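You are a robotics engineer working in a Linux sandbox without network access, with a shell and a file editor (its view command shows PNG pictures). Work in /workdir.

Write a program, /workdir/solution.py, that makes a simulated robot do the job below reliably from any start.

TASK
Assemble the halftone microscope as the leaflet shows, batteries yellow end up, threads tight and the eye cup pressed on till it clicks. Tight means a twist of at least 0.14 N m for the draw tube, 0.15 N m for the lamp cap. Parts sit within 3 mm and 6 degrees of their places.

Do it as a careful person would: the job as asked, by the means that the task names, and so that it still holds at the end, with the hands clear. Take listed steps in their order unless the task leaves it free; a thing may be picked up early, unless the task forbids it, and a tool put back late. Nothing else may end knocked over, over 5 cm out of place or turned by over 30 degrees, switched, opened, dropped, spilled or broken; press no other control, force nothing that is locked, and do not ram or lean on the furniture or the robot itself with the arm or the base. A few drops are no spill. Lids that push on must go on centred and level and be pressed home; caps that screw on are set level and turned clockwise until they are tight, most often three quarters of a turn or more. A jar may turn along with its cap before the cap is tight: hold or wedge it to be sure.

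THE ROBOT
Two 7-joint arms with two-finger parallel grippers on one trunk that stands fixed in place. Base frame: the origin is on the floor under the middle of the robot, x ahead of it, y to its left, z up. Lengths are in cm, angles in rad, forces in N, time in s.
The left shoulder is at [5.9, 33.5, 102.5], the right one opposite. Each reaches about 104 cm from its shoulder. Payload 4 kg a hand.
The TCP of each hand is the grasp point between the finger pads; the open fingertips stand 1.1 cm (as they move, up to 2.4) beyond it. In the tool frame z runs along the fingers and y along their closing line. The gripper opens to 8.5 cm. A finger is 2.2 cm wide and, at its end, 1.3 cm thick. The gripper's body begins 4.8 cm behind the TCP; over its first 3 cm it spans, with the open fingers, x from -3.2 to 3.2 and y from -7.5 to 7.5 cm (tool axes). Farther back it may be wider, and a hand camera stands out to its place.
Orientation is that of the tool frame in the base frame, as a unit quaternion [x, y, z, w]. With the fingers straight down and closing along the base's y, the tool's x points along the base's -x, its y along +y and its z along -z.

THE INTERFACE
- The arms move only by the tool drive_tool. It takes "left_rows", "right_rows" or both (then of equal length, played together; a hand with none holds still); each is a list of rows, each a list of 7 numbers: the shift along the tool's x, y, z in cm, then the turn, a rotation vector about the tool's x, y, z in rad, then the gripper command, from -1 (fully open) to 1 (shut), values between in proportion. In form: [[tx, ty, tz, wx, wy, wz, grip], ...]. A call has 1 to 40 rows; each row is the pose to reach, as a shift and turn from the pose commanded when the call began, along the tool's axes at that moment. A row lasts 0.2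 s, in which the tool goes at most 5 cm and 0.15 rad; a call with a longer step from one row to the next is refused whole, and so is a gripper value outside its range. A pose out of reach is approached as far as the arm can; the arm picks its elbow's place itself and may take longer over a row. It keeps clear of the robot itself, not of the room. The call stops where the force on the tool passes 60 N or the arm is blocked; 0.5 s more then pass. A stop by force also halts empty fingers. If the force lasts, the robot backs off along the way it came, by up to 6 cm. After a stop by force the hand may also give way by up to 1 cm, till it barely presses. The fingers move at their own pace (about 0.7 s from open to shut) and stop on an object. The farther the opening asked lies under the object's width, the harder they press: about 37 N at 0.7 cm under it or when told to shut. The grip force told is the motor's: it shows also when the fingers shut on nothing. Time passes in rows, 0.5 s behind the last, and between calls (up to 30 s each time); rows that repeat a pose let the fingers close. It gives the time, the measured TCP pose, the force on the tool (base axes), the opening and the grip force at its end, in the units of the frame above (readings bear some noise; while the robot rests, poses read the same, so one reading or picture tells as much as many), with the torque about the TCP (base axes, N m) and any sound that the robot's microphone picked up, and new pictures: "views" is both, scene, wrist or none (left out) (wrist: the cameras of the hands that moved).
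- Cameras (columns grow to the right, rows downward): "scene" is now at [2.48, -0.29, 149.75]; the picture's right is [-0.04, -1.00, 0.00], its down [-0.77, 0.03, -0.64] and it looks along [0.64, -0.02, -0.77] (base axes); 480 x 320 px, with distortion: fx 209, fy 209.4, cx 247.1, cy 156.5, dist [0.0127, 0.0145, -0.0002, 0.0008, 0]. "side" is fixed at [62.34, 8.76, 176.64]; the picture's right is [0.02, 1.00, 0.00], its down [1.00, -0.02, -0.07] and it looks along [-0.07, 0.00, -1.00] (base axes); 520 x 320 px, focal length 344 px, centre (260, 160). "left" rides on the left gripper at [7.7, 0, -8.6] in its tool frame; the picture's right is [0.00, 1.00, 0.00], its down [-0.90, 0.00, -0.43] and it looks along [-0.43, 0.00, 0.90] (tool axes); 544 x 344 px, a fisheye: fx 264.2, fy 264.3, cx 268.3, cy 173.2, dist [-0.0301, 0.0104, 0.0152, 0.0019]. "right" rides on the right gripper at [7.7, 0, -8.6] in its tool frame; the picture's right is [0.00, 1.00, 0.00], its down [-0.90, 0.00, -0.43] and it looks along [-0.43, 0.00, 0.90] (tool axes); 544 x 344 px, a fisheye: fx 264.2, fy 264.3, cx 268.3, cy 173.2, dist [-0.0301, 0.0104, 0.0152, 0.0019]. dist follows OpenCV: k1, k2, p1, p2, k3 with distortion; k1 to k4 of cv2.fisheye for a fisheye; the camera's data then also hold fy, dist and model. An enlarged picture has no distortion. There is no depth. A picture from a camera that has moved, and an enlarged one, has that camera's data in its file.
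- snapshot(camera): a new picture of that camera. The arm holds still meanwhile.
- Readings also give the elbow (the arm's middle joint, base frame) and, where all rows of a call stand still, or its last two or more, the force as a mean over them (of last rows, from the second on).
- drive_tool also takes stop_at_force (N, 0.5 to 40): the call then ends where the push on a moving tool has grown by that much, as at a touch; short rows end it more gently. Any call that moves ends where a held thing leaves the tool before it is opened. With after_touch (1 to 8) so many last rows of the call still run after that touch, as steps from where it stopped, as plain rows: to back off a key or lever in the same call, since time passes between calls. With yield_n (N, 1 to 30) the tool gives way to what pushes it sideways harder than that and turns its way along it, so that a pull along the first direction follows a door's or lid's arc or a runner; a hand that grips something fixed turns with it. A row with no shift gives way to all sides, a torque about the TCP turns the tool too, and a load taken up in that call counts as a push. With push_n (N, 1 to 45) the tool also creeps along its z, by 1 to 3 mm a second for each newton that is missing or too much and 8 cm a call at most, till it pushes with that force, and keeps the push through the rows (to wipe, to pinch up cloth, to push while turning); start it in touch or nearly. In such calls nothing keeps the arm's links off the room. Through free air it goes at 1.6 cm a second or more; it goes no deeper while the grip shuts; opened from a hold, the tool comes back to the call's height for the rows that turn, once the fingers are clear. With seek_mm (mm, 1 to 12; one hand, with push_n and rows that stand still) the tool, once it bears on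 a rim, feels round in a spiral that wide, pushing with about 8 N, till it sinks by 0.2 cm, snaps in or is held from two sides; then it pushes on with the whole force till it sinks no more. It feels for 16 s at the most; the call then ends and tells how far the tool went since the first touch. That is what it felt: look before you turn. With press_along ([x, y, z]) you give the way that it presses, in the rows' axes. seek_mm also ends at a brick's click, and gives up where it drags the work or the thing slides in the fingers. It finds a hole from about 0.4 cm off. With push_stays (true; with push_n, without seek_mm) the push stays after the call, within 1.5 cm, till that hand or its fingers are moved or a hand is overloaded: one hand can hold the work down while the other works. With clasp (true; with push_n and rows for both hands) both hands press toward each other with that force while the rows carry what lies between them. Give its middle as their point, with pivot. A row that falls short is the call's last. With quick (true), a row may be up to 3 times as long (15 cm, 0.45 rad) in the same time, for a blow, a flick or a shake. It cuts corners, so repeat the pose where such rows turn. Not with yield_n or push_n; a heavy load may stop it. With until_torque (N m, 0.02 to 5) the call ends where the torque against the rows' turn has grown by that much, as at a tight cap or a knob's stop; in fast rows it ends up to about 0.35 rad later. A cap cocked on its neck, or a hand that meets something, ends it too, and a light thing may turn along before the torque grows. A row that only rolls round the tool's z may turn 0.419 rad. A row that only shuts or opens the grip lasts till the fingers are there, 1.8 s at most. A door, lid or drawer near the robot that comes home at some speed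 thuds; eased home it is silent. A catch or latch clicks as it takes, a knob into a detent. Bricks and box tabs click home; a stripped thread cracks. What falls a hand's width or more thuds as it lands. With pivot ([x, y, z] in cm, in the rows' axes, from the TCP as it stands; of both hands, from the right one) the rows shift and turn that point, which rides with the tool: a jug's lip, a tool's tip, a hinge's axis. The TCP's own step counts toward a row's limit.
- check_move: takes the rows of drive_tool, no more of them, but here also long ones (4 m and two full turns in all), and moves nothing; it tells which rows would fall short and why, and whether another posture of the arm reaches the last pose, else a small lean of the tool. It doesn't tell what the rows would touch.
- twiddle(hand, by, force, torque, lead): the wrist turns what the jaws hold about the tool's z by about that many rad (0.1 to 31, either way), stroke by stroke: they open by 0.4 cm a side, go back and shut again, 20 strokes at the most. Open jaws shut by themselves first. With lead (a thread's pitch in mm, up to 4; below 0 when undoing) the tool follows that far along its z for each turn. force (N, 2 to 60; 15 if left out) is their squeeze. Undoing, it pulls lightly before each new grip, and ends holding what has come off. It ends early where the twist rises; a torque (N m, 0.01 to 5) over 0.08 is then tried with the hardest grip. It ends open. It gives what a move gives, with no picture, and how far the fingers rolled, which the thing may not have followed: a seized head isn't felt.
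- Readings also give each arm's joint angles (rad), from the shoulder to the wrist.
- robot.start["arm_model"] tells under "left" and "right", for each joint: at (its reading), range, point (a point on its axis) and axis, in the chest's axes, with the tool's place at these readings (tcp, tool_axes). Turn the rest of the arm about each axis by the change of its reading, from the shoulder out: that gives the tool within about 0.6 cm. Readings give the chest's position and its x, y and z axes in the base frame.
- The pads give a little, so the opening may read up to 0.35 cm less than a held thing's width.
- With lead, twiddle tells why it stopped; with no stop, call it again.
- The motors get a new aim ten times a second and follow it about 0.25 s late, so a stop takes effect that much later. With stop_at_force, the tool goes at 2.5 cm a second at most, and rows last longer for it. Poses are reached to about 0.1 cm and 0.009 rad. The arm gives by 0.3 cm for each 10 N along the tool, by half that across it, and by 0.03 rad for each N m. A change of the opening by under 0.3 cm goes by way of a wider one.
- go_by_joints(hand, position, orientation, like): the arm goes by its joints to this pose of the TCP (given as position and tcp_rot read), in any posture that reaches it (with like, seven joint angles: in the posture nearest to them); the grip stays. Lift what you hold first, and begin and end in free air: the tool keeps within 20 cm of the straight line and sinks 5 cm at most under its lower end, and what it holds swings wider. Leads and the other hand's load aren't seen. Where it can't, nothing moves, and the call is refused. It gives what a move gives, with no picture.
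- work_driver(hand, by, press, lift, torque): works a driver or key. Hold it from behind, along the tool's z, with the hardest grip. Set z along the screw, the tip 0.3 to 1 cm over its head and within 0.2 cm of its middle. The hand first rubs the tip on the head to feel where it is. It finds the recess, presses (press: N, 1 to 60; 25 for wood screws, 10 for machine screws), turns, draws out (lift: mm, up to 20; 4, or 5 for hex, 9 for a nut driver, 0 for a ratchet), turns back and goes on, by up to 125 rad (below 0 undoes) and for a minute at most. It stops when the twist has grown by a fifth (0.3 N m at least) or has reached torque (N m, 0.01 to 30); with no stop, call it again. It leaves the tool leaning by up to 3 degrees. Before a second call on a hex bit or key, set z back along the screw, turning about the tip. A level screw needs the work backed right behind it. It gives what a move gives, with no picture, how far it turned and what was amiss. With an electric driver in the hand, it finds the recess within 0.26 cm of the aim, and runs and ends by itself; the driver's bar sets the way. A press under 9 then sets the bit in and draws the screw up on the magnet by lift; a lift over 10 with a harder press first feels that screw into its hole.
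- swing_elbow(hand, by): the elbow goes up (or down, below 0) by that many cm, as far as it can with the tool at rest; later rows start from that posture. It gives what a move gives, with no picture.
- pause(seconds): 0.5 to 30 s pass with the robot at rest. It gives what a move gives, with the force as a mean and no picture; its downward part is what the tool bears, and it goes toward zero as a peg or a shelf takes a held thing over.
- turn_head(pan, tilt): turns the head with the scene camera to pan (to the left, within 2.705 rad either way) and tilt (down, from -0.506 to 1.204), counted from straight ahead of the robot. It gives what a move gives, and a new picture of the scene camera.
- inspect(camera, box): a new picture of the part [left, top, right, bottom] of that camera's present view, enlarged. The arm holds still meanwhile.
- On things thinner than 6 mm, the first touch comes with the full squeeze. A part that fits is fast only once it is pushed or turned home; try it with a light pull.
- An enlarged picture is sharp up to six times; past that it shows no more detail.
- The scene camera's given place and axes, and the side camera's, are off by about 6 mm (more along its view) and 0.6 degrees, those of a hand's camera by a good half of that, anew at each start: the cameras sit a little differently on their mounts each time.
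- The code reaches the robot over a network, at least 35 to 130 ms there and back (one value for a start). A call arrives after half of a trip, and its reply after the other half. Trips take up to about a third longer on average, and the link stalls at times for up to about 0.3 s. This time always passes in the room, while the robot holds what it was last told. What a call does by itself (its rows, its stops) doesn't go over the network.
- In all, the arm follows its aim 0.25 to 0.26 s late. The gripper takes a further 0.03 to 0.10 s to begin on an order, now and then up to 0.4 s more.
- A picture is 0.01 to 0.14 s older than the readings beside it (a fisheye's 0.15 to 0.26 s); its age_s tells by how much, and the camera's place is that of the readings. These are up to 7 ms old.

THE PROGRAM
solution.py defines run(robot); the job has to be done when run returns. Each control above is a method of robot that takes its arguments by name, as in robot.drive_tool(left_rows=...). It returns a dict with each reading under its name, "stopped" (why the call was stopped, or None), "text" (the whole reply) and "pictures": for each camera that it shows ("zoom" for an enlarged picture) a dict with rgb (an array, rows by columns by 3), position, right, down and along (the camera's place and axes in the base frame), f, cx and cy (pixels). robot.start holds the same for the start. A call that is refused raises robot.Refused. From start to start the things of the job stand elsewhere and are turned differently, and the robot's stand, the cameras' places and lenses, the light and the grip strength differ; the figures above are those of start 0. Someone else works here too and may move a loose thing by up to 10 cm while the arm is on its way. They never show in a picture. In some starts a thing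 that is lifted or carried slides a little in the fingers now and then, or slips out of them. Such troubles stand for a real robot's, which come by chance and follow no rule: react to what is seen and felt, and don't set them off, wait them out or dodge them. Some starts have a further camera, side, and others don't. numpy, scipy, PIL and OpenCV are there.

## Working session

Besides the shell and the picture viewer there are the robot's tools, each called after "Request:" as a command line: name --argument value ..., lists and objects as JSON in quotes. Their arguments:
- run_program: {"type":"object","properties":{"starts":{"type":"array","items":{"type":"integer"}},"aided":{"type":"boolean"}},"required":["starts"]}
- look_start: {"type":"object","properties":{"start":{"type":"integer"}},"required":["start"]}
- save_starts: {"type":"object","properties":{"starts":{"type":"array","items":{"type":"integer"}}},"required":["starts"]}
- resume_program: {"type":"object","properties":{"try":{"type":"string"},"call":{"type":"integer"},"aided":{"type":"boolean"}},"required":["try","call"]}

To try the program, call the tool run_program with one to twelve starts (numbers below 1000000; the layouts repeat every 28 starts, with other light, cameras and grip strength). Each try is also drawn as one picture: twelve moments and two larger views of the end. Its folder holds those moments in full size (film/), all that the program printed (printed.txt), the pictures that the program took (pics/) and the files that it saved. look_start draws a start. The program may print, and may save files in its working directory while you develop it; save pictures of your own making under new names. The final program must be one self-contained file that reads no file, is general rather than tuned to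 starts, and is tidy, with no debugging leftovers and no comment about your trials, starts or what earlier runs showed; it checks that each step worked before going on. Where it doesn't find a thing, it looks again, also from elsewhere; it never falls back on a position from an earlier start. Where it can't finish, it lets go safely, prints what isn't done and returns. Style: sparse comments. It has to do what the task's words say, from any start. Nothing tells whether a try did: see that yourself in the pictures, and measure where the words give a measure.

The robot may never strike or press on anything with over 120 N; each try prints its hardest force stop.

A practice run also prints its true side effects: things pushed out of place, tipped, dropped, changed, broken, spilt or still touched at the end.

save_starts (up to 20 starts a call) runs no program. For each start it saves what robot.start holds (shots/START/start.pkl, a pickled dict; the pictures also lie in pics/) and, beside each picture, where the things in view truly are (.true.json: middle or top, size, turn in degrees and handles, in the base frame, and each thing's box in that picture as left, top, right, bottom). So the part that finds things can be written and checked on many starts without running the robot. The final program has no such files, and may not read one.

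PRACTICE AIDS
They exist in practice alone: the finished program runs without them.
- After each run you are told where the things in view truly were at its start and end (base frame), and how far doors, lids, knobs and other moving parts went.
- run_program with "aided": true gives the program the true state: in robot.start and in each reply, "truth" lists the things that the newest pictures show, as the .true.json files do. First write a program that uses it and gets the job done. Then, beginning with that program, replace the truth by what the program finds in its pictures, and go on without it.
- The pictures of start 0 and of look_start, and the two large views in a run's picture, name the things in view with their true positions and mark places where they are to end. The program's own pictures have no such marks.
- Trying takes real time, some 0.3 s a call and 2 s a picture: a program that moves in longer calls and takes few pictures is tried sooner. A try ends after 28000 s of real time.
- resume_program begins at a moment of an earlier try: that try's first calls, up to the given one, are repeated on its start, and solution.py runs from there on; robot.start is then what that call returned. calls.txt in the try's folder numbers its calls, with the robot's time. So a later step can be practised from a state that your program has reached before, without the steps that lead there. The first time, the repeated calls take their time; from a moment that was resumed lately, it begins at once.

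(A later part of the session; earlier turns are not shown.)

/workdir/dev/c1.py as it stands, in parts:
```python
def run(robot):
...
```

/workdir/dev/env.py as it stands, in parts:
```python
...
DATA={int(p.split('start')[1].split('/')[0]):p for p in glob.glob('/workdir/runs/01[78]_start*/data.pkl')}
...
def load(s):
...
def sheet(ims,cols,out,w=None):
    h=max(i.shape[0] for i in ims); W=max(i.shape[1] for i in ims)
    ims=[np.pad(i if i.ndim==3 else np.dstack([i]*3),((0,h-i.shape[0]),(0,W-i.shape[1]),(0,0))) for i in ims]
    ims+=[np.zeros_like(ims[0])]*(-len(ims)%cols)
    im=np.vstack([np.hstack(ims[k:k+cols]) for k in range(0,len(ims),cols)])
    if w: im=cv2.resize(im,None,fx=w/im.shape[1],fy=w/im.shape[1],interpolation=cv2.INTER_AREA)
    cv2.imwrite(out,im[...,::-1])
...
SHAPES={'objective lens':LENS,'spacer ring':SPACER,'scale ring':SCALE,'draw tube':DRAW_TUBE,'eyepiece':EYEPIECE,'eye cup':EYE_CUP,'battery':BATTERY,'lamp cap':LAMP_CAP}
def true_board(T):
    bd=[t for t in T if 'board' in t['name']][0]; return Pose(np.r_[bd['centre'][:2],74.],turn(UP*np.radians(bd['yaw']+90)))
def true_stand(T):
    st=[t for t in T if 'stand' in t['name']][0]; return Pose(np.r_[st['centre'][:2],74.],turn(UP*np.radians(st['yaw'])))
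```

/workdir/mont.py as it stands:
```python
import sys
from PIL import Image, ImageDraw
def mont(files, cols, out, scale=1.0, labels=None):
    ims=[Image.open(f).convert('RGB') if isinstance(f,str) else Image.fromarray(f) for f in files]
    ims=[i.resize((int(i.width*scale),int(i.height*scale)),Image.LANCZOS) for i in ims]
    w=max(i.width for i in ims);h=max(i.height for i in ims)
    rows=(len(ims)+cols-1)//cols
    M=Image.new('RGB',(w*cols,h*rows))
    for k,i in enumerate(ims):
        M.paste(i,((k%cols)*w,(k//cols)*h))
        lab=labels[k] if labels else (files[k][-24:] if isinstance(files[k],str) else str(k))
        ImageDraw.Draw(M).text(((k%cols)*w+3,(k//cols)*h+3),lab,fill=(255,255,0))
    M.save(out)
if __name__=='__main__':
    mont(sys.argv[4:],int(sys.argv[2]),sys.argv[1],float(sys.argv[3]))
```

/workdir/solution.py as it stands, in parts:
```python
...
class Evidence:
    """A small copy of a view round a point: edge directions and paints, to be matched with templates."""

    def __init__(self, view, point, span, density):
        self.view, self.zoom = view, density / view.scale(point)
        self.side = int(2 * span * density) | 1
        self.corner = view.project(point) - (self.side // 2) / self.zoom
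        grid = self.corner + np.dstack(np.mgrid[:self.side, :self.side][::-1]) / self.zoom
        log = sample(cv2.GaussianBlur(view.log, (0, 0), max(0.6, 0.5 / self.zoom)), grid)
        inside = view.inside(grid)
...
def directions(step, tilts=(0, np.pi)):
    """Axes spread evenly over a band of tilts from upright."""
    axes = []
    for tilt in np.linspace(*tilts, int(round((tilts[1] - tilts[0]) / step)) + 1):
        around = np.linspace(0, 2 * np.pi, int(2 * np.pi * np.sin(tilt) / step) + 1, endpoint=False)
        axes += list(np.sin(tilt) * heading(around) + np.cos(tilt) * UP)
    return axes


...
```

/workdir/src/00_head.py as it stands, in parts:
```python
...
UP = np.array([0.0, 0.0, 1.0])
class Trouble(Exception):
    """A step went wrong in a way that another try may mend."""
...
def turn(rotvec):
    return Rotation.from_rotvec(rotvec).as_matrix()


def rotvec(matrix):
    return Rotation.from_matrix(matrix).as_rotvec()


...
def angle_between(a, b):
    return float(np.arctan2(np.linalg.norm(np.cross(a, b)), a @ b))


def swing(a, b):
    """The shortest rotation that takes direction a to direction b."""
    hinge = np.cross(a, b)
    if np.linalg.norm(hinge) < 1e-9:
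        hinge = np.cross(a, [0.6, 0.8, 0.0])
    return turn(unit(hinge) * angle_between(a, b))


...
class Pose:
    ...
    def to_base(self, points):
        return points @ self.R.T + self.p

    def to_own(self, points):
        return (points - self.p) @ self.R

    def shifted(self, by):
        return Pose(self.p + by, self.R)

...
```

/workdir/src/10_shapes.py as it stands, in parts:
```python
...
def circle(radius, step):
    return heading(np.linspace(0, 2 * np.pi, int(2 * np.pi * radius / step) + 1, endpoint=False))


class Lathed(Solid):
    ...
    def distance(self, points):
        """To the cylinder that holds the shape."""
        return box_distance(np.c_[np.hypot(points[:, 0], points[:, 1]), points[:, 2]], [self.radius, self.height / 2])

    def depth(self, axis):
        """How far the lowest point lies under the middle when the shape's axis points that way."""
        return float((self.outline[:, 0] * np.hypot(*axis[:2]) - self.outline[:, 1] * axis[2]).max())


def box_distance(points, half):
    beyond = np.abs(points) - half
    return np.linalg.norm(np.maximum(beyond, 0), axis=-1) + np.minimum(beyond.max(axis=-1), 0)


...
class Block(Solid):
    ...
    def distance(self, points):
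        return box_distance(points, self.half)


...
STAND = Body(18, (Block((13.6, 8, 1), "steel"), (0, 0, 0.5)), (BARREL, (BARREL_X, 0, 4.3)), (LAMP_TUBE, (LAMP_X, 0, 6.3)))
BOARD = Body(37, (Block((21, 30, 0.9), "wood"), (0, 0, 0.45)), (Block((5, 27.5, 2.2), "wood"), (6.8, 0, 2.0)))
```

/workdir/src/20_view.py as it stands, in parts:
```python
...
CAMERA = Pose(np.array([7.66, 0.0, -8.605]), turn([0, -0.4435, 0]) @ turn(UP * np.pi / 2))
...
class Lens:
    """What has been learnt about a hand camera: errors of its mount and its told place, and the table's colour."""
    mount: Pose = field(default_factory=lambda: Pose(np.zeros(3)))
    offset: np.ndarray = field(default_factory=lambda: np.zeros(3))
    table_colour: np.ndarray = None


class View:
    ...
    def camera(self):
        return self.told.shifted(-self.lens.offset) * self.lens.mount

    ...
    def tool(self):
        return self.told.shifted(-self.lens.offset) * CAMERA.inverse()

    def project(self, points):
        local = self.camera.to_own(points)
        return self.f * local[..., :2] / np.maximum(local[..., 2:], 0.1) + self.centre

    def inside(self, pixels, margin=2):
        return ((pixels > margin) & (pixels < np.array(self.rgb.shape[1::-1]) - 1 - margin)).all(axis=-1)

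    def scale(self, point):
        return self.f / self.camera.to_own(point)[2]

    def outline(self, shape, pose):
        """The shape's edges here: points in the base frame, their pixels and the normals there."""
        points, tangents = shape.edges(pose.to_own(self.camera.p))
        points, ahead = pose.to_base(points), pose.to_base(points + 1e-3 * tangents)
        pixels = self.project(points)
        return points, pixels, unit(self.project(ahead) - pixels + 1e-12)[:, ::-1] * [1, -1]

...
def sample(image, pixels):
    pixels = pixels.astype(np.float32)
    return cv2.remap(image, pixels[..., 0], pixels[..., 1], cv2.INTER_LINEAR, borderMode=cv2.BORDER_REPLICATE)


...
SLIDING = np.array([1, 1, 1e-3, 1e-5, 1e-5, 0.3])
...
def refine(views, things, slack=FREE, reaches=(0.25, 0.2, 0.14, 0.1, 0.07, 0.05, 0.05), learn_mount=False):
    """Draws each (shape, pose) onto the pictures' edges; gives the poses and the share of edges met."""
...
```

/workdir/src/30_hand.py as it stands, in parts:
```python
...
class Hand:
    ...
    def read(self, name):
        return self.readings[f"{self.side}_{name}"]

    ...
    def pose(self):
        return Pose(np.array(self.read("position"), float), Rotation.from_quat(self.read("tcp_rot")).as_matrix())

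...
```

View /workdir/v/a.png

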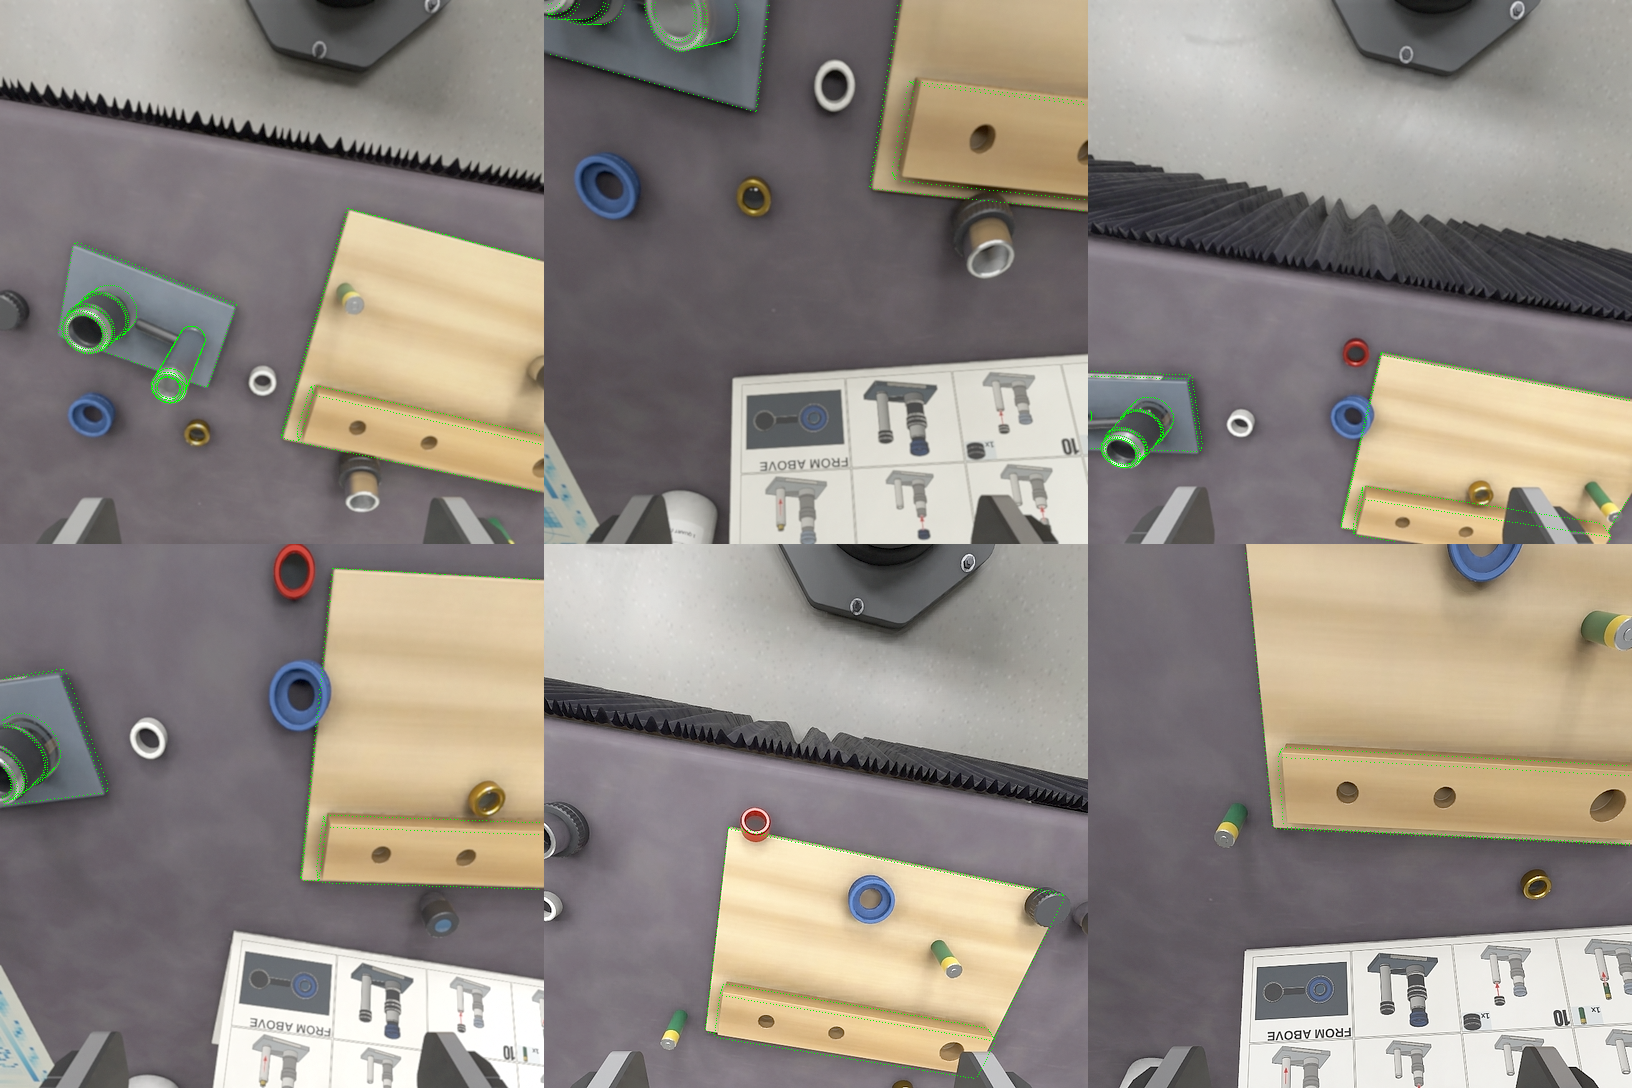

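```bash
cd /workdir && sed -i 's/(Block((5, 27.5, 2.2), "wood"), (6.8, 0, 2.0))/(Block((5, 28, 2.2), "wood"), (6.75, 0, 2.0))/' src/10_shapes.py && python3 - <<'E'
s=open('/workdir/src/20_view.py').read()
s=s.replace('''    """What has been learnt about a hand camera: errors of its mount and its told place, and the table's colour."""
    mount: Pose = field(default_factory=lambda: Pose(np.zeros(3)))
    offset: np.ndarray = field(default_factory=lambda: np.zeros(3))
    table_colour: np.ndarray = None
''','''    """What has been learnt about a hand camera: errors of its mount and its told place, and the tablecloth's tone."""
    mount: Pose = field(default_factory=lambda: Pose(np.zeros(3)))
    offset: np.ndarray = field(default_factory=lambda: np.zeros(3))
    cloth: np.ndarray = field(default_factory=lambda: np.array([0.086, 0.068, 4.53]))
    calibrated: bool = False
''')
s=s.replace('''    def scale(self, point):''','''    def shows(self, points, margin=2):
        """Whether the points lie in the picture and clear of the open fingers."""
        ahead = self.tool.to_own(points) - CAMERA.p
        return self.inside(self.project(points), margin) & (ahead[..., 0] > -0.66 * ahead[..., 2])

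    def scale(self, point):''')
open('/workdir/src/20_view.py','w').write(s)
E
cat > src/25_match.py <<'E'
# Middle and spread of each paint's tone (log of red/green, blue/green and green), counted from the tablecloth's.
PAINTS = {
    "cloth": ((0, 0, 0), (0.035, 0.04, 0.5)),
    "wood": ((0.1, -0.42, 0.65), (0.09, 0.12, 0.55)),
    "steel": ((-0.16, 0.02, 0.2), (0.04, 0.05, 0.5)),
    "black": ((-0.075, -0.06, -0.4), (0.045, 0.07, 0.5)),
    "white": ((-0.07, -0.1, 0.9), (0.06, 0.08, 0.45)),
    "glass": ((-0.43, 0.2, 0.2), (0.1, 0.08, 0.5)),
    "gold": ((0.21, -1.05, -0.05), (0.16, 0.38, 0.6)),
    "red": ((1.15, -0.25, -1.1), (0.55, 0.4, 1.2)),
    "green": ((-0.58, -0.47, 0.15), (0.28, 0.14, 0.7)),
    "yellow": ((0.04, -1.05, 0.85), (0.14, 0.3, 0.45)),
    "blue": ((-0.45, 0.42, -0.1), (0.16, 0.14, 0.9)),
}


def tone_of(log):
    return log @ np.array([[1, 0, 0], [-1, -1, 1], [0, 1, 0]], np.float32)


def paint_fit(tone, paint):
    middle, spread = PAINTS[paint]
    return (1 / (1 + (((tone - middle) / spread) ** 2).sum(axis=-1) ** 2)).astype(np.float32)


class Evidence:
    """A small copy of a view round a point: edge directions and paints, to be matched with templates."""

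    def __init__(self, view, point, span, density):
        self.view, self.density, self.zoom = view, density, density / view.scale(point)
        self.side = int(2 * span * density) | 1
        self.corner = view.project(point) - (self.side // 2) / self.zoom
        grid = self.corner + np.dstack(np.mgrid[:self.side, :self.side][::-1]) / self.zoom
        log = sample(cv2.GaussianBlur(view.log, (0, 0), max(0.6, 0.5 / self.zoom)), grid)
        self.inside, self.tone, self.fits = view.inside(grid), tone_of(log) - view.lens.cloth, {}
        dx, dy = (cv2.Sobel(log, cv2.CV_32F, *order, scale=1 / 8) for order in ((1, 0), (0, 1)))
        xx, yy, xy = ((a * b).sum(axis=2) for a, b in ((dx, dx), (dy, dy), (dx, dy)))
        edges = np.dstack([xx - yy, 2 * xy]) * (self.inside / (xx + yy + 0.04 ** 2))[..., None]
        self.edges = cv2.GaussianBlur(edges.astype(np.float32), (0, 0), 0.6)

    def fit(self, paint):
        if paint not in self.fits:
            self.fits[paint] = paint_fit(self.tone, paint) * self.inside
        return self.fits[paint]

    @staticmethod
    def match(image, offsets, values):
        half = int(np.abs(offsets).max()) + 2
        kernel = np.zeros((2 * half + 1, 2 * half + 1), np.float32)
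        cells = np.rint(offsets).astype(int) + half
        np.add.at(kernel, (cells[:, 1], cells[:, 0]), values)
        return cv2.filter2D(image, -1, kernel, borderType=cv2.BORDER_CONSTANT)

    def scores(self, shape, pose):
        """From 0 to 1, the match of the shape, turned as in the pose, with its origin at each pixel."""
        middle = self.view.project(pose.p)
        _, pixels, normals = self.view.outline(shape, pose)
        offsets, (nx, ny) = (pixels - middle) * self.zoom, normals.T
        total = (self.match(self.edges[..., 0], offsets, nx * nx - ny * ny)
                 + self.match(self.edges[..., 1], offsets, 2 * nx * ny)) * 0.65 / len(pixels)
        patches = shape.patches(pose.to_own(self.view.camera.p))
        weights = {paint: np.sqrt(len(points)) for paint, points in patches.items()}
        for paint, weight in weights.items():
            offsets = (self.view.project(pose.to_base(patches[paint])) - middle) * self.zoom
            total += self.match(self.fit(paint), offsets, 0.35 / weight / sum(weights.values()))
        return total

    def pixels(self, points):
        return ((self.view.project(points) - self.corner) * self.zoom).astype(np.float32)


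def directions(step, tilts):
    """Axes spread evenly over a band of tilts from upright."""
    axes = []
    for tilt in np.linspace(*tilts, int(round((tilts[1] - tilts[0]) / step)) + 1):
        axes += list(np.sin(tilt) * circle(np.sin(tilt), step) + np.cos(tilt) * UP)
    return axes


def search(views, shape, guesses, reach, rises, play, detail=44):
    """The best (score, pose) within reach of each guess and at one of the rises over it, best first.

    The guesses share their place on the table. The views may disagree by the play."""
    density = detail / shape.size
    evidence = [Evidence(view, guesses[0].p, reach + shape.size / 2 + np.ptp(rises) + 1, density) for view in views]
    steps = np.arange(-reach, reach + 1e-6, 0.8 / density)
    shifts = np.stack(np.meshgrid(steps, steps, rises), axis=-1).reshape(len(steps), -1, 3)
    leeway = cv2.getStructuringElement(cv2.MORPH_ELLIPSE, (2 * round(play * density) + 1,) * 2)
    found, pixels = [], {}
    for guess in guesses:
        level = round(guess.p[2], 2)
        if level not in pixels:
            pixels[level] = [e.pixels(guess.p + shifts) for e in evidence]
        total = 0
        for e, at in zip(evidence, pixels[level]):
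            scores = e.scores(shape, guess)
            total += sample(0.8 * cv2.dilate(scores, leeway) + 0.2 * scores, at) / len(views)
        best = np.unravel_index(np.argmax(total), total.shape)
        found.append((float(total[best]), guess.shifted(shifts[best])))
    return sorted(found, key=lambda hit: -hit[0])


class Chart:
    """Survey pictures laid onto a level plane: for each cell, how well it fits each paint."""

    STEP, CORNER, CELLS = 0.25, np.array([36.0, -64.0]), (272, 512)

    def __init__(self, views, height):
        cells = np.dstack(np.mgrid[:self.CELLS[0], :self.CELLS[1]])
        self.points = np.dstack([self.CORNER + self.STEP * cells, np.full(self.CELLS, height)])
        self.views, self.shown = views, np.array([view.shows(self.points) for view in views])
        self.tones = np.array([sample(cv2.GaussianBlur(tone_of(view.log), (0, 0), 0.8), view.project(self.points))
                               for view in views])

    def learn_cloth(self):
        for view in self.views:
            own = np.array([other.lens is view.lens for other in self.views])
            tones = self.tones[own][self.shown[own]][::37]
            for _ in range(4):
                view.lens.cloth = np.average(tones, axis=0, weights=paint_fit(tones - view.lens.cloth, "cloth") ** 2)

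    def fit(self, *paints):
        """The mean over the views of the best fit among the paints."""
        total = np.zeros(self.CELLS, np.float32)
        for view, shown, tones in zip(self.views, self.shown, self.tones):
            total[shown] += np.max([paint_fit(tones[shown] - view.lens.cloth, paint) for paint in paints], axis=0)
        return total / np.maximum(self.shown.sum(axis=0), 1).astype(np.float32)

    def blurred(self, image, cm):
        return cv2.GaussianBlur(image, (0, 0), cm / self.STEP)

    def peaks(self, image, count, apart, least):
        image, found = image.copy(), []
        while len(found) < count and image.max() > least:
            found.append(self.points[np.unravel_index(image.argmax(), image.shape)])
            image[np.linalg.norm(self.points - found[-1], axis=-1) < apart] = 0
        return found


E
cat > dev/a8.py <<'E'
exec(open('/workdir/dev/env.py').read())
ims=[]
for s in map(int,sys.argv[1:]):
    V,T,L=load(s); vs=[v for v in V if v.tag=='survey']; t=time.time()
    c=Chart(vs,75.5); c.learn_cloth(); print(s,[l.cloth for l in L.values()],time.time()-t)
    f=lambda *p:np.dstack([c.fit(q) if q else np.zeros(c.CELLS) for q in p])[::-1,::-1]
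    ims+=[(255*x).astype(np.uint8) for x in (f('wood','cloth','steel'),f('black','white','glass'),f('gold','green','blue')+f('red',0,'red'))]; print(time.time()-t)
sheet(ims,3,'v/a.png')
E
python3 dev/a8.py 0 8 9 15
```

```text
0 [array([0.048, 0.085, 4.554], dtype=float32), array([0.107, 0.054, 4.552], dtype=float32)] 0.9392282962799072
1.2743005752563477
8 [array([0.085, 0.071, 4.437], dtype=float32), array([0.099, 0.034, 4.589], dtype=float32)] 0.5789928436279297
1.0530543327331543
9 [array([0.124, 0.048, 4.455], dtype=float32), array([0.08 , 0.078, 4.526], dtype=float32)] 0.4131169319152832
0.7169973850250244
15 [array([0.078, 0.063, 4.548], dtype=float32), array([0.046, 0.088, 4.46 ], dtype=float32)] 0.4434201717376709
0.816903829574585
```

View /workdir/v/a.png

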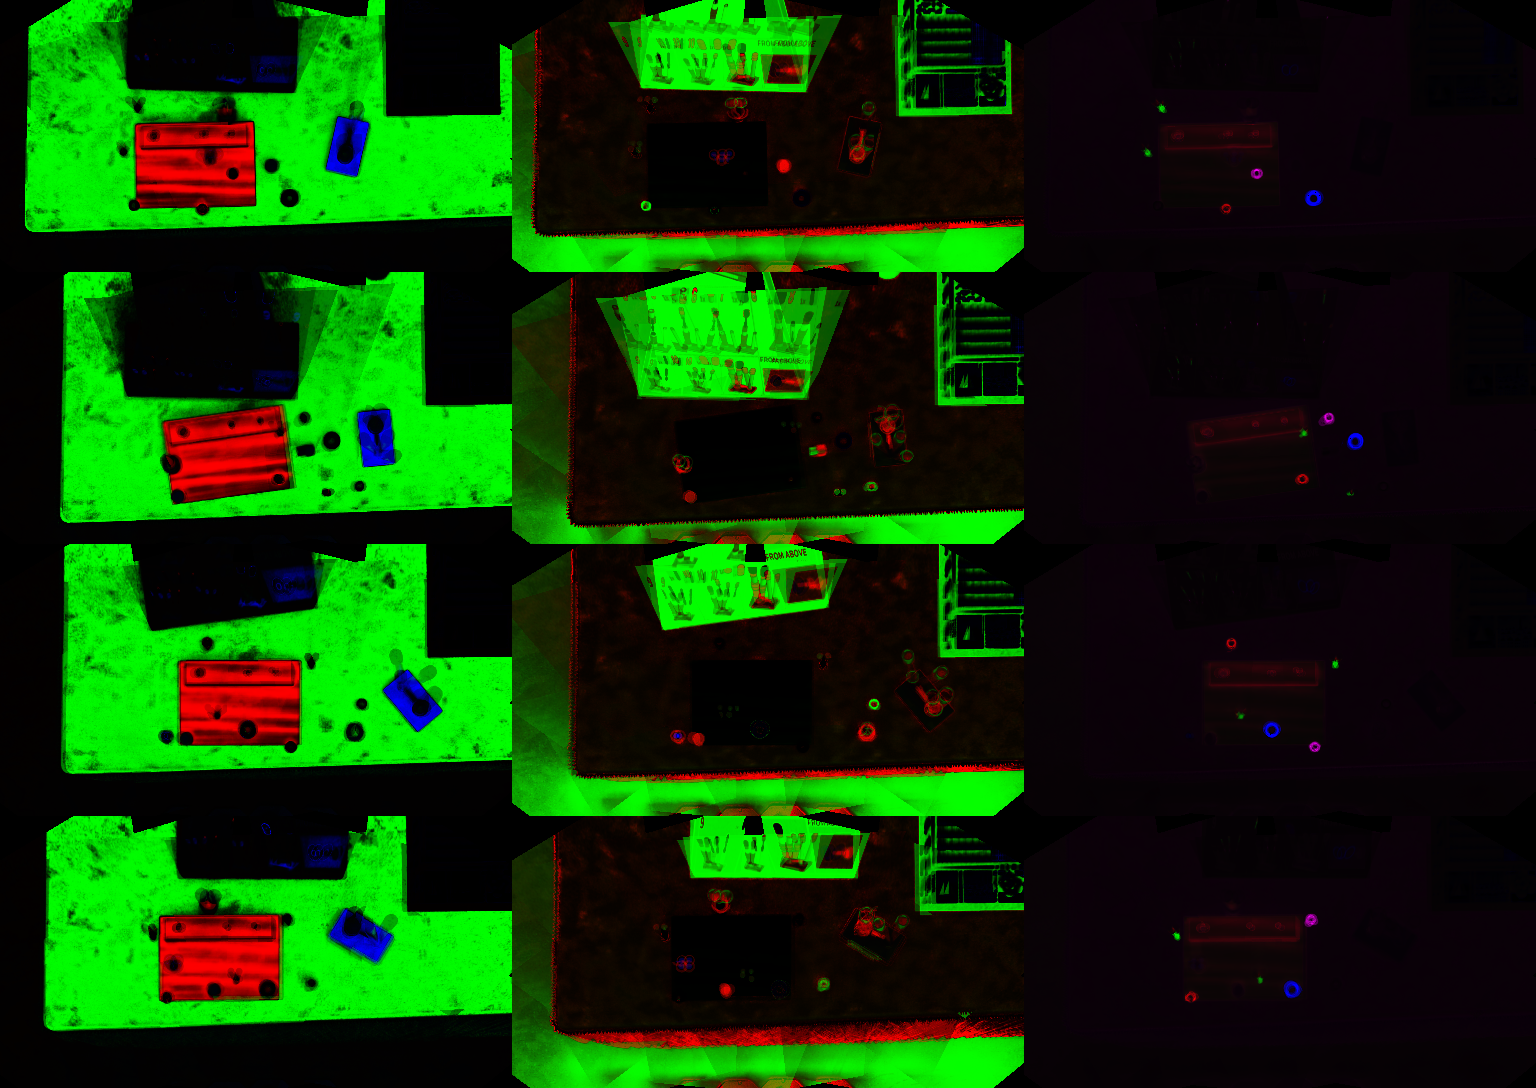

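```bash
cd /workdir && python3 - <<'E'
s=open('/workdir/src/25_match.py').read()
s=s.replace('''    def peaks(self,''','''    def rectangle(self, inner, outer, size, yaws):
        """The score and pose of the rectangle that has the most of one fit inside and of the other round it."""
        half = int((np.hypot(*size) / 2 + 2) / self.STEP)
        offsets = np.dstack([*np.mgrid[-half:half + 1, -half:half + 1], np.zeros((2 * half + 1,) * 2)]) * self.STEP
        found = []
        for yaw in yaws:
            away = box_distance((offsets @ turn(yaw * UP))[..., :2], np.array(size) / 2)
            total = sum(cv2.filter2D(image, -1, zone / np.float32(zone.sum()), borderType=cv2.BORDER_CONSTANT)
                        for image, zone in ((inner, away < 0), (outer, (away > 0) & (away < 1.5))))
            found.append((total.max(), Pose(self.points[np.unravel_index(total.argmax(), total.shape)], turn(yaw * UP))))
        return max(found, key=lambda hit: hit[0])

    def hull(self, image):
        """The convex hull of the large patches of a fit."""
        patches = cv2.morphologyEx(np.uint8(self.blurred(image, 0.5) > 0.5), cv2.MORPH_OPEN, np.ones((21, 21), np.uint8))
        if not patches.any():
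            raise Trouble("the table is not in view")
        return cv2.fillConvexPoly(patches, cv2.convexHull(cv2.findNonZero(patches)), 1)

    def peaks(self,''')
open('/workdir/src/25_match.py','w').write(s)
E
cat > src/27_room.py <<'E'
# ---------------------------------------------------------------- the table and what is on it

TABLE_HEIGHT = 74.0
RESTS = np.r_[-0.45:1.4:0.15, 2.8:3.5:0.15]
LEAFLET = Block((20, 46, 29), "white")


@dataclass(eq=False)
class Part:
    """Heights count from the table: the mouth that takes the part, and the part's middle once it is home."""
    name: str
    shape: Lathed
    column: float
    mouth: float
    seat: float
    hold: float
    pose: Pose = None

    @property
    def reversible(self):
        return self.shape in (LENS, SPACER, SCALE)


def leaflet_steps():
    return [Part("objective lens", LENS, BARREL_X, 7.6, 4.3, 0.8),
            Part("spacer ring", SPACER, BARREL_X, 7.6, 5.7, 0.8),
            Part("scale ring", SCALE, BARREL_X, 7.6, 7.1, 0.8),
            Part("draw tube", DRAW_TUBE, BARREL_X, 7.6, 9.2, 2.3),
            Part("eyepiece", EYEPIECE, BARREL_X, 11.6, 11.7, 1.7),
            Part("eye cup", EYE_CUP, BARREL_X, 13.7, 13.9, 1.0),
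            Part("first battery", BATTERY, LAMP_X, 11.6, 4.3, 1.5),
            Part("second battery", BATTERY, LAMP_X, 11.6, 9.3, 1.5),
            Part("lamp cap", LAMP_CAP, LAMP_X, 11.6, 11.8, 1.2)]


def nearest_views(views, point, count=3):
    shown = [view for view in views if view.shows(point + np.outer([0, 4], UP), margin=20).all()]
    return sorted(shown, key=lambda view: np.linalg.norm(view.camera.p - point))[:count]


class Room:
    def __init__(self):
        self.table, self.loose, self.stand_shape = TABLE_HEIGHT, leaflet_steps(), STAND
        self.stand = self.board = self.leaflet = self.chart = self.inland = None

    def on_table(self, point, rise=0.0):
        return np.r_[point[:2], self.table + rise]

    def resting(self, shape, point, axes):
        return [Pose(self.on_table(point, shape.depth(axis)), swing(UP, axis)) for axis in axes]

    def recognise(self, views):
        """Finds everything anew in the pictures of a survey."""
        chart = self.chart = Chart(views, self.table + 1.2)
        chart.learn_cloth()
        cloth, ground = chart.fit("cloth"), chart.fit("cloth", "wood")
        table = chart.hull(cloth)
        self.inland = cv2.distanceTransform(table, cv2.DIST_L2, 5) * chart.STEP
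        score, pose = chart.rectangle(chart.fit("white") * table, ground, (4, 42), np.arange(-0.6, 0.6, 0.03))
        self.leaflet = None
        if score > 0.9:
            foot = Pose(self.on_table(pose.to_base(np.array([-2.5, 0, 0]))), pose.R @ turn([0, 0.35, 0]))
            self.leaflet = foot * Pose(LEAFLET.half * [1, 0, 1])
        self.board = self.find_body(BOARD, chart.fit("wood"), cloth)
        self.stand = self.find_body(self.stand_shape, chart.fit("steel"), ground)
        ground = chart.fit("cloth", "wood", "steel")
        self.find_parts(ground, (self.inland > 0.7) & (chart.blurred(ground, 3) > 0.4))

    def find_body(self, body, inner, outer):
        """The board or the stand, by its base's colour first and then by its edges."""
        score, pose = self.chart.rectangle(inner, outer, 2 * body.members[0][0].half[:2], np.arange(0, np.pi, 0.05))
        point = self.on_table(pose.p)
        views = nearest_views(self.chart.views, point)
        if score < 1.05 or not views:
            print('BODY', score, len(views))
            return None
        guesses = [Pose(point, turn(yaw * UP) @ pose.R) for yaw in np.add.outer([0, np.pi], [-0.05, 0, 0.05]).ravel()]
        hits = search(views, body, guesses, 1.5, [0.0], play=0.3, detail=100)
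        poses, met = refine(views, [(body, hits[0][1])], SLIDING, reaches=(0.6, 0.45, 0.3))
        self.log.append((score, hits[0][0], [h[0] for h in hits if h[1].R[:, 0] @ hits[0][1].R[:, 0] < 0][0]))
        return poses[0]

    def find_parts(self, ground, region):
        chart, hits = self.chart, []
        blobs = np.maximum(chart.blurred(ground, 2.5) - chart.blurred(ground, 0.8), 0)
        axes = directions(0.4, (0, 0.7)) + directions(0.4, (np.pi / 2, np.pi / 2)) + [-UP]
        for shape in dict.fromkeys(part.shape for part in self.loose):
            paints = set(shape.skin[2]) - {""}
            promise = (chart.blurred(chart.fit(*paints), 0.8) + 0.05) * blobs * region
            spots = chart.peaks(promise, 20, 2.5, 0.004)
            if self.stand:
                spots = [spot for spot in spots if self.stand_shape.distance(self.stand.to_own(spot[None] + UP)) > 1.0]
            for spot in spots[:7 if "black" in paints else 4]:
                views = nearest_views(chart.views, spot)
                if views:
                    hits.append((*search(views, shape, self.resting(shape, spot, axes), 2.2, RESTS[1::3], 0.25, 36)[0], shape))
        self.hits = hits
        for part in self.loose:
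            part.pose = None
        for score, pose, shape in sorted(hits, key=lambda hit: -hit[0]):
            wanted = [part for part in self.loose if part.shape is shape and not part.pose]
            taken = any(np.linalg.norm(part.pose.p - pose.p) < 0.7 * (part.shape.radius + shape.radius) + 0.4
                        for part in self.loose if part.pose)
            if wanted and not taken and score > 0.33:
                wanted[0].pose, wanted[0].score = pose, score


E
cat > dev/a9.py <<'E'
exec(open('/workdir/dev/env.py').read())
import multiprocessing as mp
def yawdiff(a,b): return np.degrees(rotvec(a.R@b.R.T)[2])
def one(s):
    cv2.setNumThreads(1)
    V,T,L=load(s); vs=[v for v in V if v.tag=='survey']; t=time.time()
    r=Room(); r.log=[]; r.recognise(vs); B=true_board(T); S=true_stand(T); out='%d %.0fs'%(s,time.time()-t)
    lf=[t for t in T if t['name']=='leaflet'][0]; Lf=Pose(np.r_[lf['centre'][:2],74],turn(UP*np.radians(lf['yaw']+90)))*Pose(np.array([-9.65,0,0]))
    out+=' board %s %.1f stand %s %.1f leaf %s'%((r.board.p-B.p)[:2].round(2),yawdiff(r.board,B),(r.stand.p-S.p)[:2].round(2),yawdiff(r.stand,S),Lf.to_own(r.leaflet.to_base(-LEAFLET.half*[1,0,1]))[:2].round(1) if r.leaflet else None)+str(np.round(r.log,2).ravel())+'\n   '
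    for p in r.loose:
        tt=[t for t in T if SHAPES.get(t['name']) is p.shape]
        if p.pose is None: out+=' %s MISSING'%p.name; continue
        t=min(tt,key=lambda t:np.linalg.norm(t['centre']-p.pose.p)); e=np.linalg.norm(t['centre']-p.pose.p)
        wrong=max([h[0] for h in r.hits if h[2] is p.shape and min(np.linalg.norm(u['centre']-h[1].p) for u in tt)>3]+[0])
        te=np.degrees(angle_between(p.pose.axis,UP))-t['tilt']
        out+=' %s %.2f/%.2f e%.1f%s%s'%(p.name[:5],p.score,wrong,e,'!!!' if e>1.2 else '',' tilt%+d'%te if abs(te)>15 else '')
    return out
if __name__=='__main__':
    with mp.Pool(2) as p:
        for o in p.imap(one,list(map(int,sys.argv[1:])) or sorted(DATA)): print(o,flush=True)
E
OMP_NUM_THREADS=1 python3 dev/a9.py
```

```text
0 120s board [-0.57 -0.12] 0.5 stand [-0.18  0.28] 0.3 leaf [-1.4  0.1][1.29 0.56 0.41 1.29 0.61 0.33]
    objec 0.63/0.37 e0.7 space 0.53/0.53 e46.0!!! scale 0.88/0.50 e0.4 draw  0.49/0.42 e0.6 tilt-16 eyepi 0.72/0.51 e0.4 eye c 0.90/0.00 e0.4 tilt+180 first 0.64/0.27 e0.5 secon 0.48/0.27 e0.4 lamp  0.69/0.61 e0.8
1 103s board [0.05 0.23] -0.1 stand [-0.17 -0.07] 0.4 leaf [-1.6  0.7][1.32 0.57 0.41 1.37 0.67 0.28]
    objec 0.58/0.45 e0.3 space 0.69/0.69 e43.4!!! tilt+89 scale 0.78/0.37 e0.4 tilt+40 draw  0.70/0.42 e1.3!!! eyepi 0.60/0.48 e0.4 eye c 0.88/0.22 e0.5 first 0.65/0.25 e0.4 secon 0.39/0.25 e0.5 lamp  0.66/0.54 e0.2 tilt+20
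2 107s board [0.12 0.1 ] 0.8 stand [0.33 0.15] 0.3 leaf [-1.   0.1][1.32 0.63 0.5  1.33 0.66 0.25]
    objec 0.76/0.40 e0.4 tilt+20 space 0.58/0.58 e26.9!!! tilt+89 scale 0.88/0.59 e0.9 draw  0.52/0.47 e0.9 tilt-16 eyepi 0.79/0.46 e0.9 eye c 0.87/0.36 e0.3 first 0.63/0.24 e0.7 second battery MISSING lamp  0.64/0.66 e0.7 tilt+20
3 121s board [-0.4   0.01] -0.5 stand [0.3  0.12] -0.4 leaf [-1.7 -0.1][1.37 0.62 0.51 1.23 0.66 0.3 ]
    objec 0.70/0.39 e0.0 tilt+20 space 0.91/0.60 e0.5 tilt+180 scale 0.83/0.59 e0.2 tilt+180 draw  0.70/0.44 e0.4 eyepi 0.47/0.51 e0.4 eye c 0.82/0.00 e0.2 first 0.53/0.22 e0.4 secon 0.52/0.22 e0.3 lamp  0.66/0.65 e0.9
5 84s board [-0.23  0.36] -0.3 stand [0.13 0.27] 0.5 leaf [-1.2 -0. ][1.34 0.63 0.47 1.28 0.62 0.31]
    objec 0.80/0.59 e0.7 tilt+180 space 0.93/0.70 e0.5 scale 0.81/0.59 e0.4 tilt+20 draw  0.55/0.49 e1.6!!! tilt+20 eyepi 0.48/0.51 e1.3!!! tilt+20 eye c 0.83/0.00 e0.7 first 0.43/0.31 e0.6 secon 0.37/0.31 e0.4 lamp  0.66/0.57 e0.4
7 99s board [ 0.37 -0.16] -0.0 stand [ 0.33 -0.18] -0.4 leaf [-1.4  0.5][1.25 0.61 0.5  1.28 0.67 0.31]
    objec 0.75/0.40 e0.5 tilt+180 space 0.53/0.53 e13.5!!! tilt+40 scale 0.91/0.59 e0.5 tilt+180 draw  0.69/0.42 e0.6 eyepi 0.73/0.59 e0.4 eye c 0.83/0.00 e1.0 tilt-17 first 0.38/0.22 e0.8 second battery MISSING lamp  0.63/0.63 e0.8 tilt+20
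8 95s board [0.06 0.52] 0.0 stand [0.29 0.15] -0.3 leaf [-0.9 14.5][1.22 0.69 0.58 1.32 0.7  0.27]
    objec 0.80/0.40 e1.3!!! space 0.55/0.55 e29.7!!! tilt+89 scale 0.87/0.58 e0.5 tilt+180 draw  0.71/0.35 e0.6 eyepi 0.42/0.52 e15.5!!! tilt+90 eye c 0.88/0.00 e0.5 first 0.47/0.29 e1.3!!! secon 0.43/0.29 e0.4 tilt+180 lamp  0.66/0.58 e0.5
9 83s board [ 0.19 -0.11] -0.0 stand [ 0.45 -0.3 ] 0.6 leaf [-0.8  0. ][1.34 0.63 0.46 1.32 0.64 0.26]
    objec 0.66/0.42 e0.7 tilt+20 space 0.64/0.64 e30.5!!! tilt+89 scale 0.72/0.58 e0.5 draw  0.81/0.40 e0.7 eyepi 0.64/0.62 e0.6 eye c 0.89/0.37 e0.4 first 0.64/0.32 e0.3 secon 0.53/0.32 e0.5 lamp  0.65/0.69 e0.5
11 87s board [0.02 0.07] -0.6 stand [0.09 0.24] -0.0 leaf [-1.3  0.3][1.37 0.61 0.46 1.29 0.63 0.33]
    objec 0.79/0.59 e0.4 tilt+180 space 0.67/0.67 e32.1!!! tilt+89 scale 0.92/0.59 e0.3 tilt+180 draw  0.67/0.43 e0.7 eyepi 0.65/0.64 e0.2 eye c 0.88/0.26 e0.2 first 0.63/0.31 e0.2 secon 0.62/0.31 e0.7 lamp  0.81/0.72 e0.3
13 93s board [-0.43 -0.11] 0.2 stand [-0.1  -0.06] -0.7 leaf [-1.8 -0. ][1.38 0.61 0.43 1.32 0.59 0.26]
    objec 0.75/0.50 e0.3 space 0.70/0.70 e30.6!!! tilt+40 scale 0.82/0.59 e0.2 tilt+180 draw  0.77/0.44 e0.3 eyepi 0.56/0.56 e54.8!!! tilt+90 eye c 0.85/0.38 e0.3 first 0.52/0.29 e0.5 secon 0.39/0.29 e0.4 lamp  0.68/0.68 e0.5 tilt+20
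14 83s board [-0.31 -0.39] -0.1 stand [-0.23  0.37] 1.1 leaf [-1.4 -0.1][1.41 0.66 0.5  1.33 0.55 0.24]
    objec 0.69/0.53 e1.6!!! tilt+20 space 0.92/0.60 e0.5 tilt+20 scale 0.81/0.61 e1.0 draw  0.71/0.49 e0.9 eyepi 0.53/0.52 e1.3!!! eye c 0.90/0.00 e0.5 first 0.56/0.26 e0.8 secon 0.54/0.26 e0.6 lamp  0.61/0.65 e3.3!!! tilt+20
Still running in the background as job /tmp/bash_jobs.1000/349f5873c2ee (pid 2951).
```

```bash
cd /workdir && sleep 100; cat /tmp/bash_jobs.1000/349f5873c2ee/stdout | tail -10; cat > dev/p1.py <<'E'
exec(open('/workdir/dev/env.py').read())
import cProfile,pstats
cv2.setNumThreads(1)
V,T,L=load(2); vs=[v for v in V if v.tag=='survey']
r=Room(); r.log=[]
cProfile.run('r.recognise(vs)','/tmp/p'); pstats.Stats('/tmp/p').sort_stats('tottime').print_stats(14)
for h in r.hits:
    if h[2] in (SPACER,BATTERY): print(h[0],h[1].p,h[1].axis)
E
OMP_NUM_THREADS=1 python3 dev/p1.py
```

```text
13 93s board [-0.43 -0.11] 0.2 stand [-0.1  -0.06] -0.7 leaf [-1.8 -0. ][1.38 0.61 0.43 1.32 0.59 0.26]
    objec 0.75/0.50 e0.3 space 0.70/0.70 e30.6!!! tilt+40 scale 0.82/0.59 e0.2 tilt+180 draw  0.77/0.44 e0.3 eyepi 0.56/0.56 e54.8!!! tilt+90 eye c 0.85/0.38 e0.3 first 0.52/0.29 e0.5 secon 0.39/0.29 e0.4 lamp  0.68/0.68 e0.5 tilt+20
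14 83s board [-0.31 -0.39] -0.1 stand [-0.23  0.37] 1.1 leaf [-1.4 -0.1][1.41 0.66 0.5  1.33 0.55 0.24]
    objec 0.69/0.53 e1.6!!! tilt+20 space 0.92/0.60 e0.5 tilt+20 scale 0.81/0.61 e1.0 draw  0.71/0.49 e0.9 eyepi 0.53/0.52 e1.3!!! eye c 0.90/0.00 e0.5 first 0.56/0.26 e0.8 secon 0.54/0.26 e0.6 lamp  0.61/0.65 e3.3!!! tilt+20
15 112s board [-0.55  0.1 ] 0.3 stand [ 0.71 -4.57] -87.1 leaf [-1.7  0.2][1.3  0.65 0.5  1.15 0.21 0.15]
    objec 0.70/0.38 e0.6 tilt+20 space 0.67/0.67 e31.0!!! tilt+89 scale 0.72/0.55 e0.2 draw  0.60/0.60 e36.3!!! eyepi 0.73/0.59 e0.4 tilt+20 eye c 0.84/0.00 e0.8 first 0.61/0.26 e1.0 second battery MISSING lamp  0.79/0.60 e0.3 tilt+20
16 126s board [-0.06  0.14] -0.1 stand [0.35 0.14] -0.0 leaf [-1.1  0.4][1.28 0.63 0.49 1.3  0.56 0.24]
    objec 0.72/0.59 e0.5 tilt+180 space 0.69/0.69 e48.6!!! tilt+40 scale 0.93/0.59 e0.4 draw  0.57/0.36 e1.0 tilt-16 eyepi 0.70/0.56 e0.5 eye c 0.80/0.00 e0.5 tilt-16 first 0.53/0.27 e0.5 secon 0.46/0.27 e0.5 lamp  0.72/0.56 e0.8
18 103s board [-0.08  0.11] 0.3 stand [-0.08  0.25] -0.1 leaf [-1.3 -0.1][1.27 0.6  0.45 1.37 0.65 0.32]
    objec 0.73/0.44 e1.0 space 0.86/0.58 e0.4 scale 0.76/0.59 e0.3 tilt+20 draw  0.68/0.35 e0.8 eyepi 0.61/0.61 e0.5 eye c 0.89/0.00 e0.4 first 0.53/0.22 e0.7 secon 0.40/0.22 e0.5 tilt+180 lamp  0.59/0.62 e0.6 tilt+20
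Mon Dec 21 11:26:06 2026    /tmp/p

         1586747 function calls (1586639 primitive calls) in 149.553 seconds

   Ordered by: internal time
   List reduced from 250 to 14 due to restriction <14>

   ncalls  tottime  percall  cumtime  percall filename:lineno(function)
    11489  114.787    0.010  114.787    0.010 {filter2D}
     7096    8.537    0.001   15.022    0.002 /workdir/src/10_shapes.py:67(hides)
    51164    2.891    0.000    2.891    0.000 {method 'reduce' of 'numpy.ufunc' objects}
     7096    1.377    0.000    2.541    0.000 /workdir/src/10_shapes.py:56(cells)
     3530    1.303    0.000  125.992    0.036 /workdir/src/25_match.py:54(scores)
    15767    1.082    0.000    2.456    0.000 /workdir/src/20_view.py:34(project)
     3722    1.043    0.000    1.043    0.000 {remap}
    23680    0.973    0.000    0.973    0.000 /workdir/src/00_head.py:64(to_own)
     3530    0.885    0.000    7.077    0.002 /workdir/src/10_shapes.py:12(patches)
       43    0.810    0.019  130.354    3.031 /workdir/src/25_match.py:80(search)
     3530    0.702    0.000    0.702    0.000 {dilate}


0.44939547777175903 [ 74.17  -33.807  74.895] [-0. -1.  0.]
0.5183248519897461 [81.816 29.689 74.895] [ 0.383 -0.924 -0.   ]
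0.5772548317909241 [ 87.239 -10.973  76.245] [-0. -1.  0.]
0.44721949100494385 [ 73.62  -59.192  78.044] [-0.092 -0.638  0.765]
0.631341814994812 [74.61  24.995 76.2  ] [0. 0. 1.]
0.23833146691322327 [67.783 -8.409 76.271] [-0.343  0.     0.939]
0.32243743538856506 [52.264  1.976 77.55 ] [ 0.  0. -1.]
0.1716550886631012 [ 60.631 -24.388  74.41 ] [0. 1. 0.]
```

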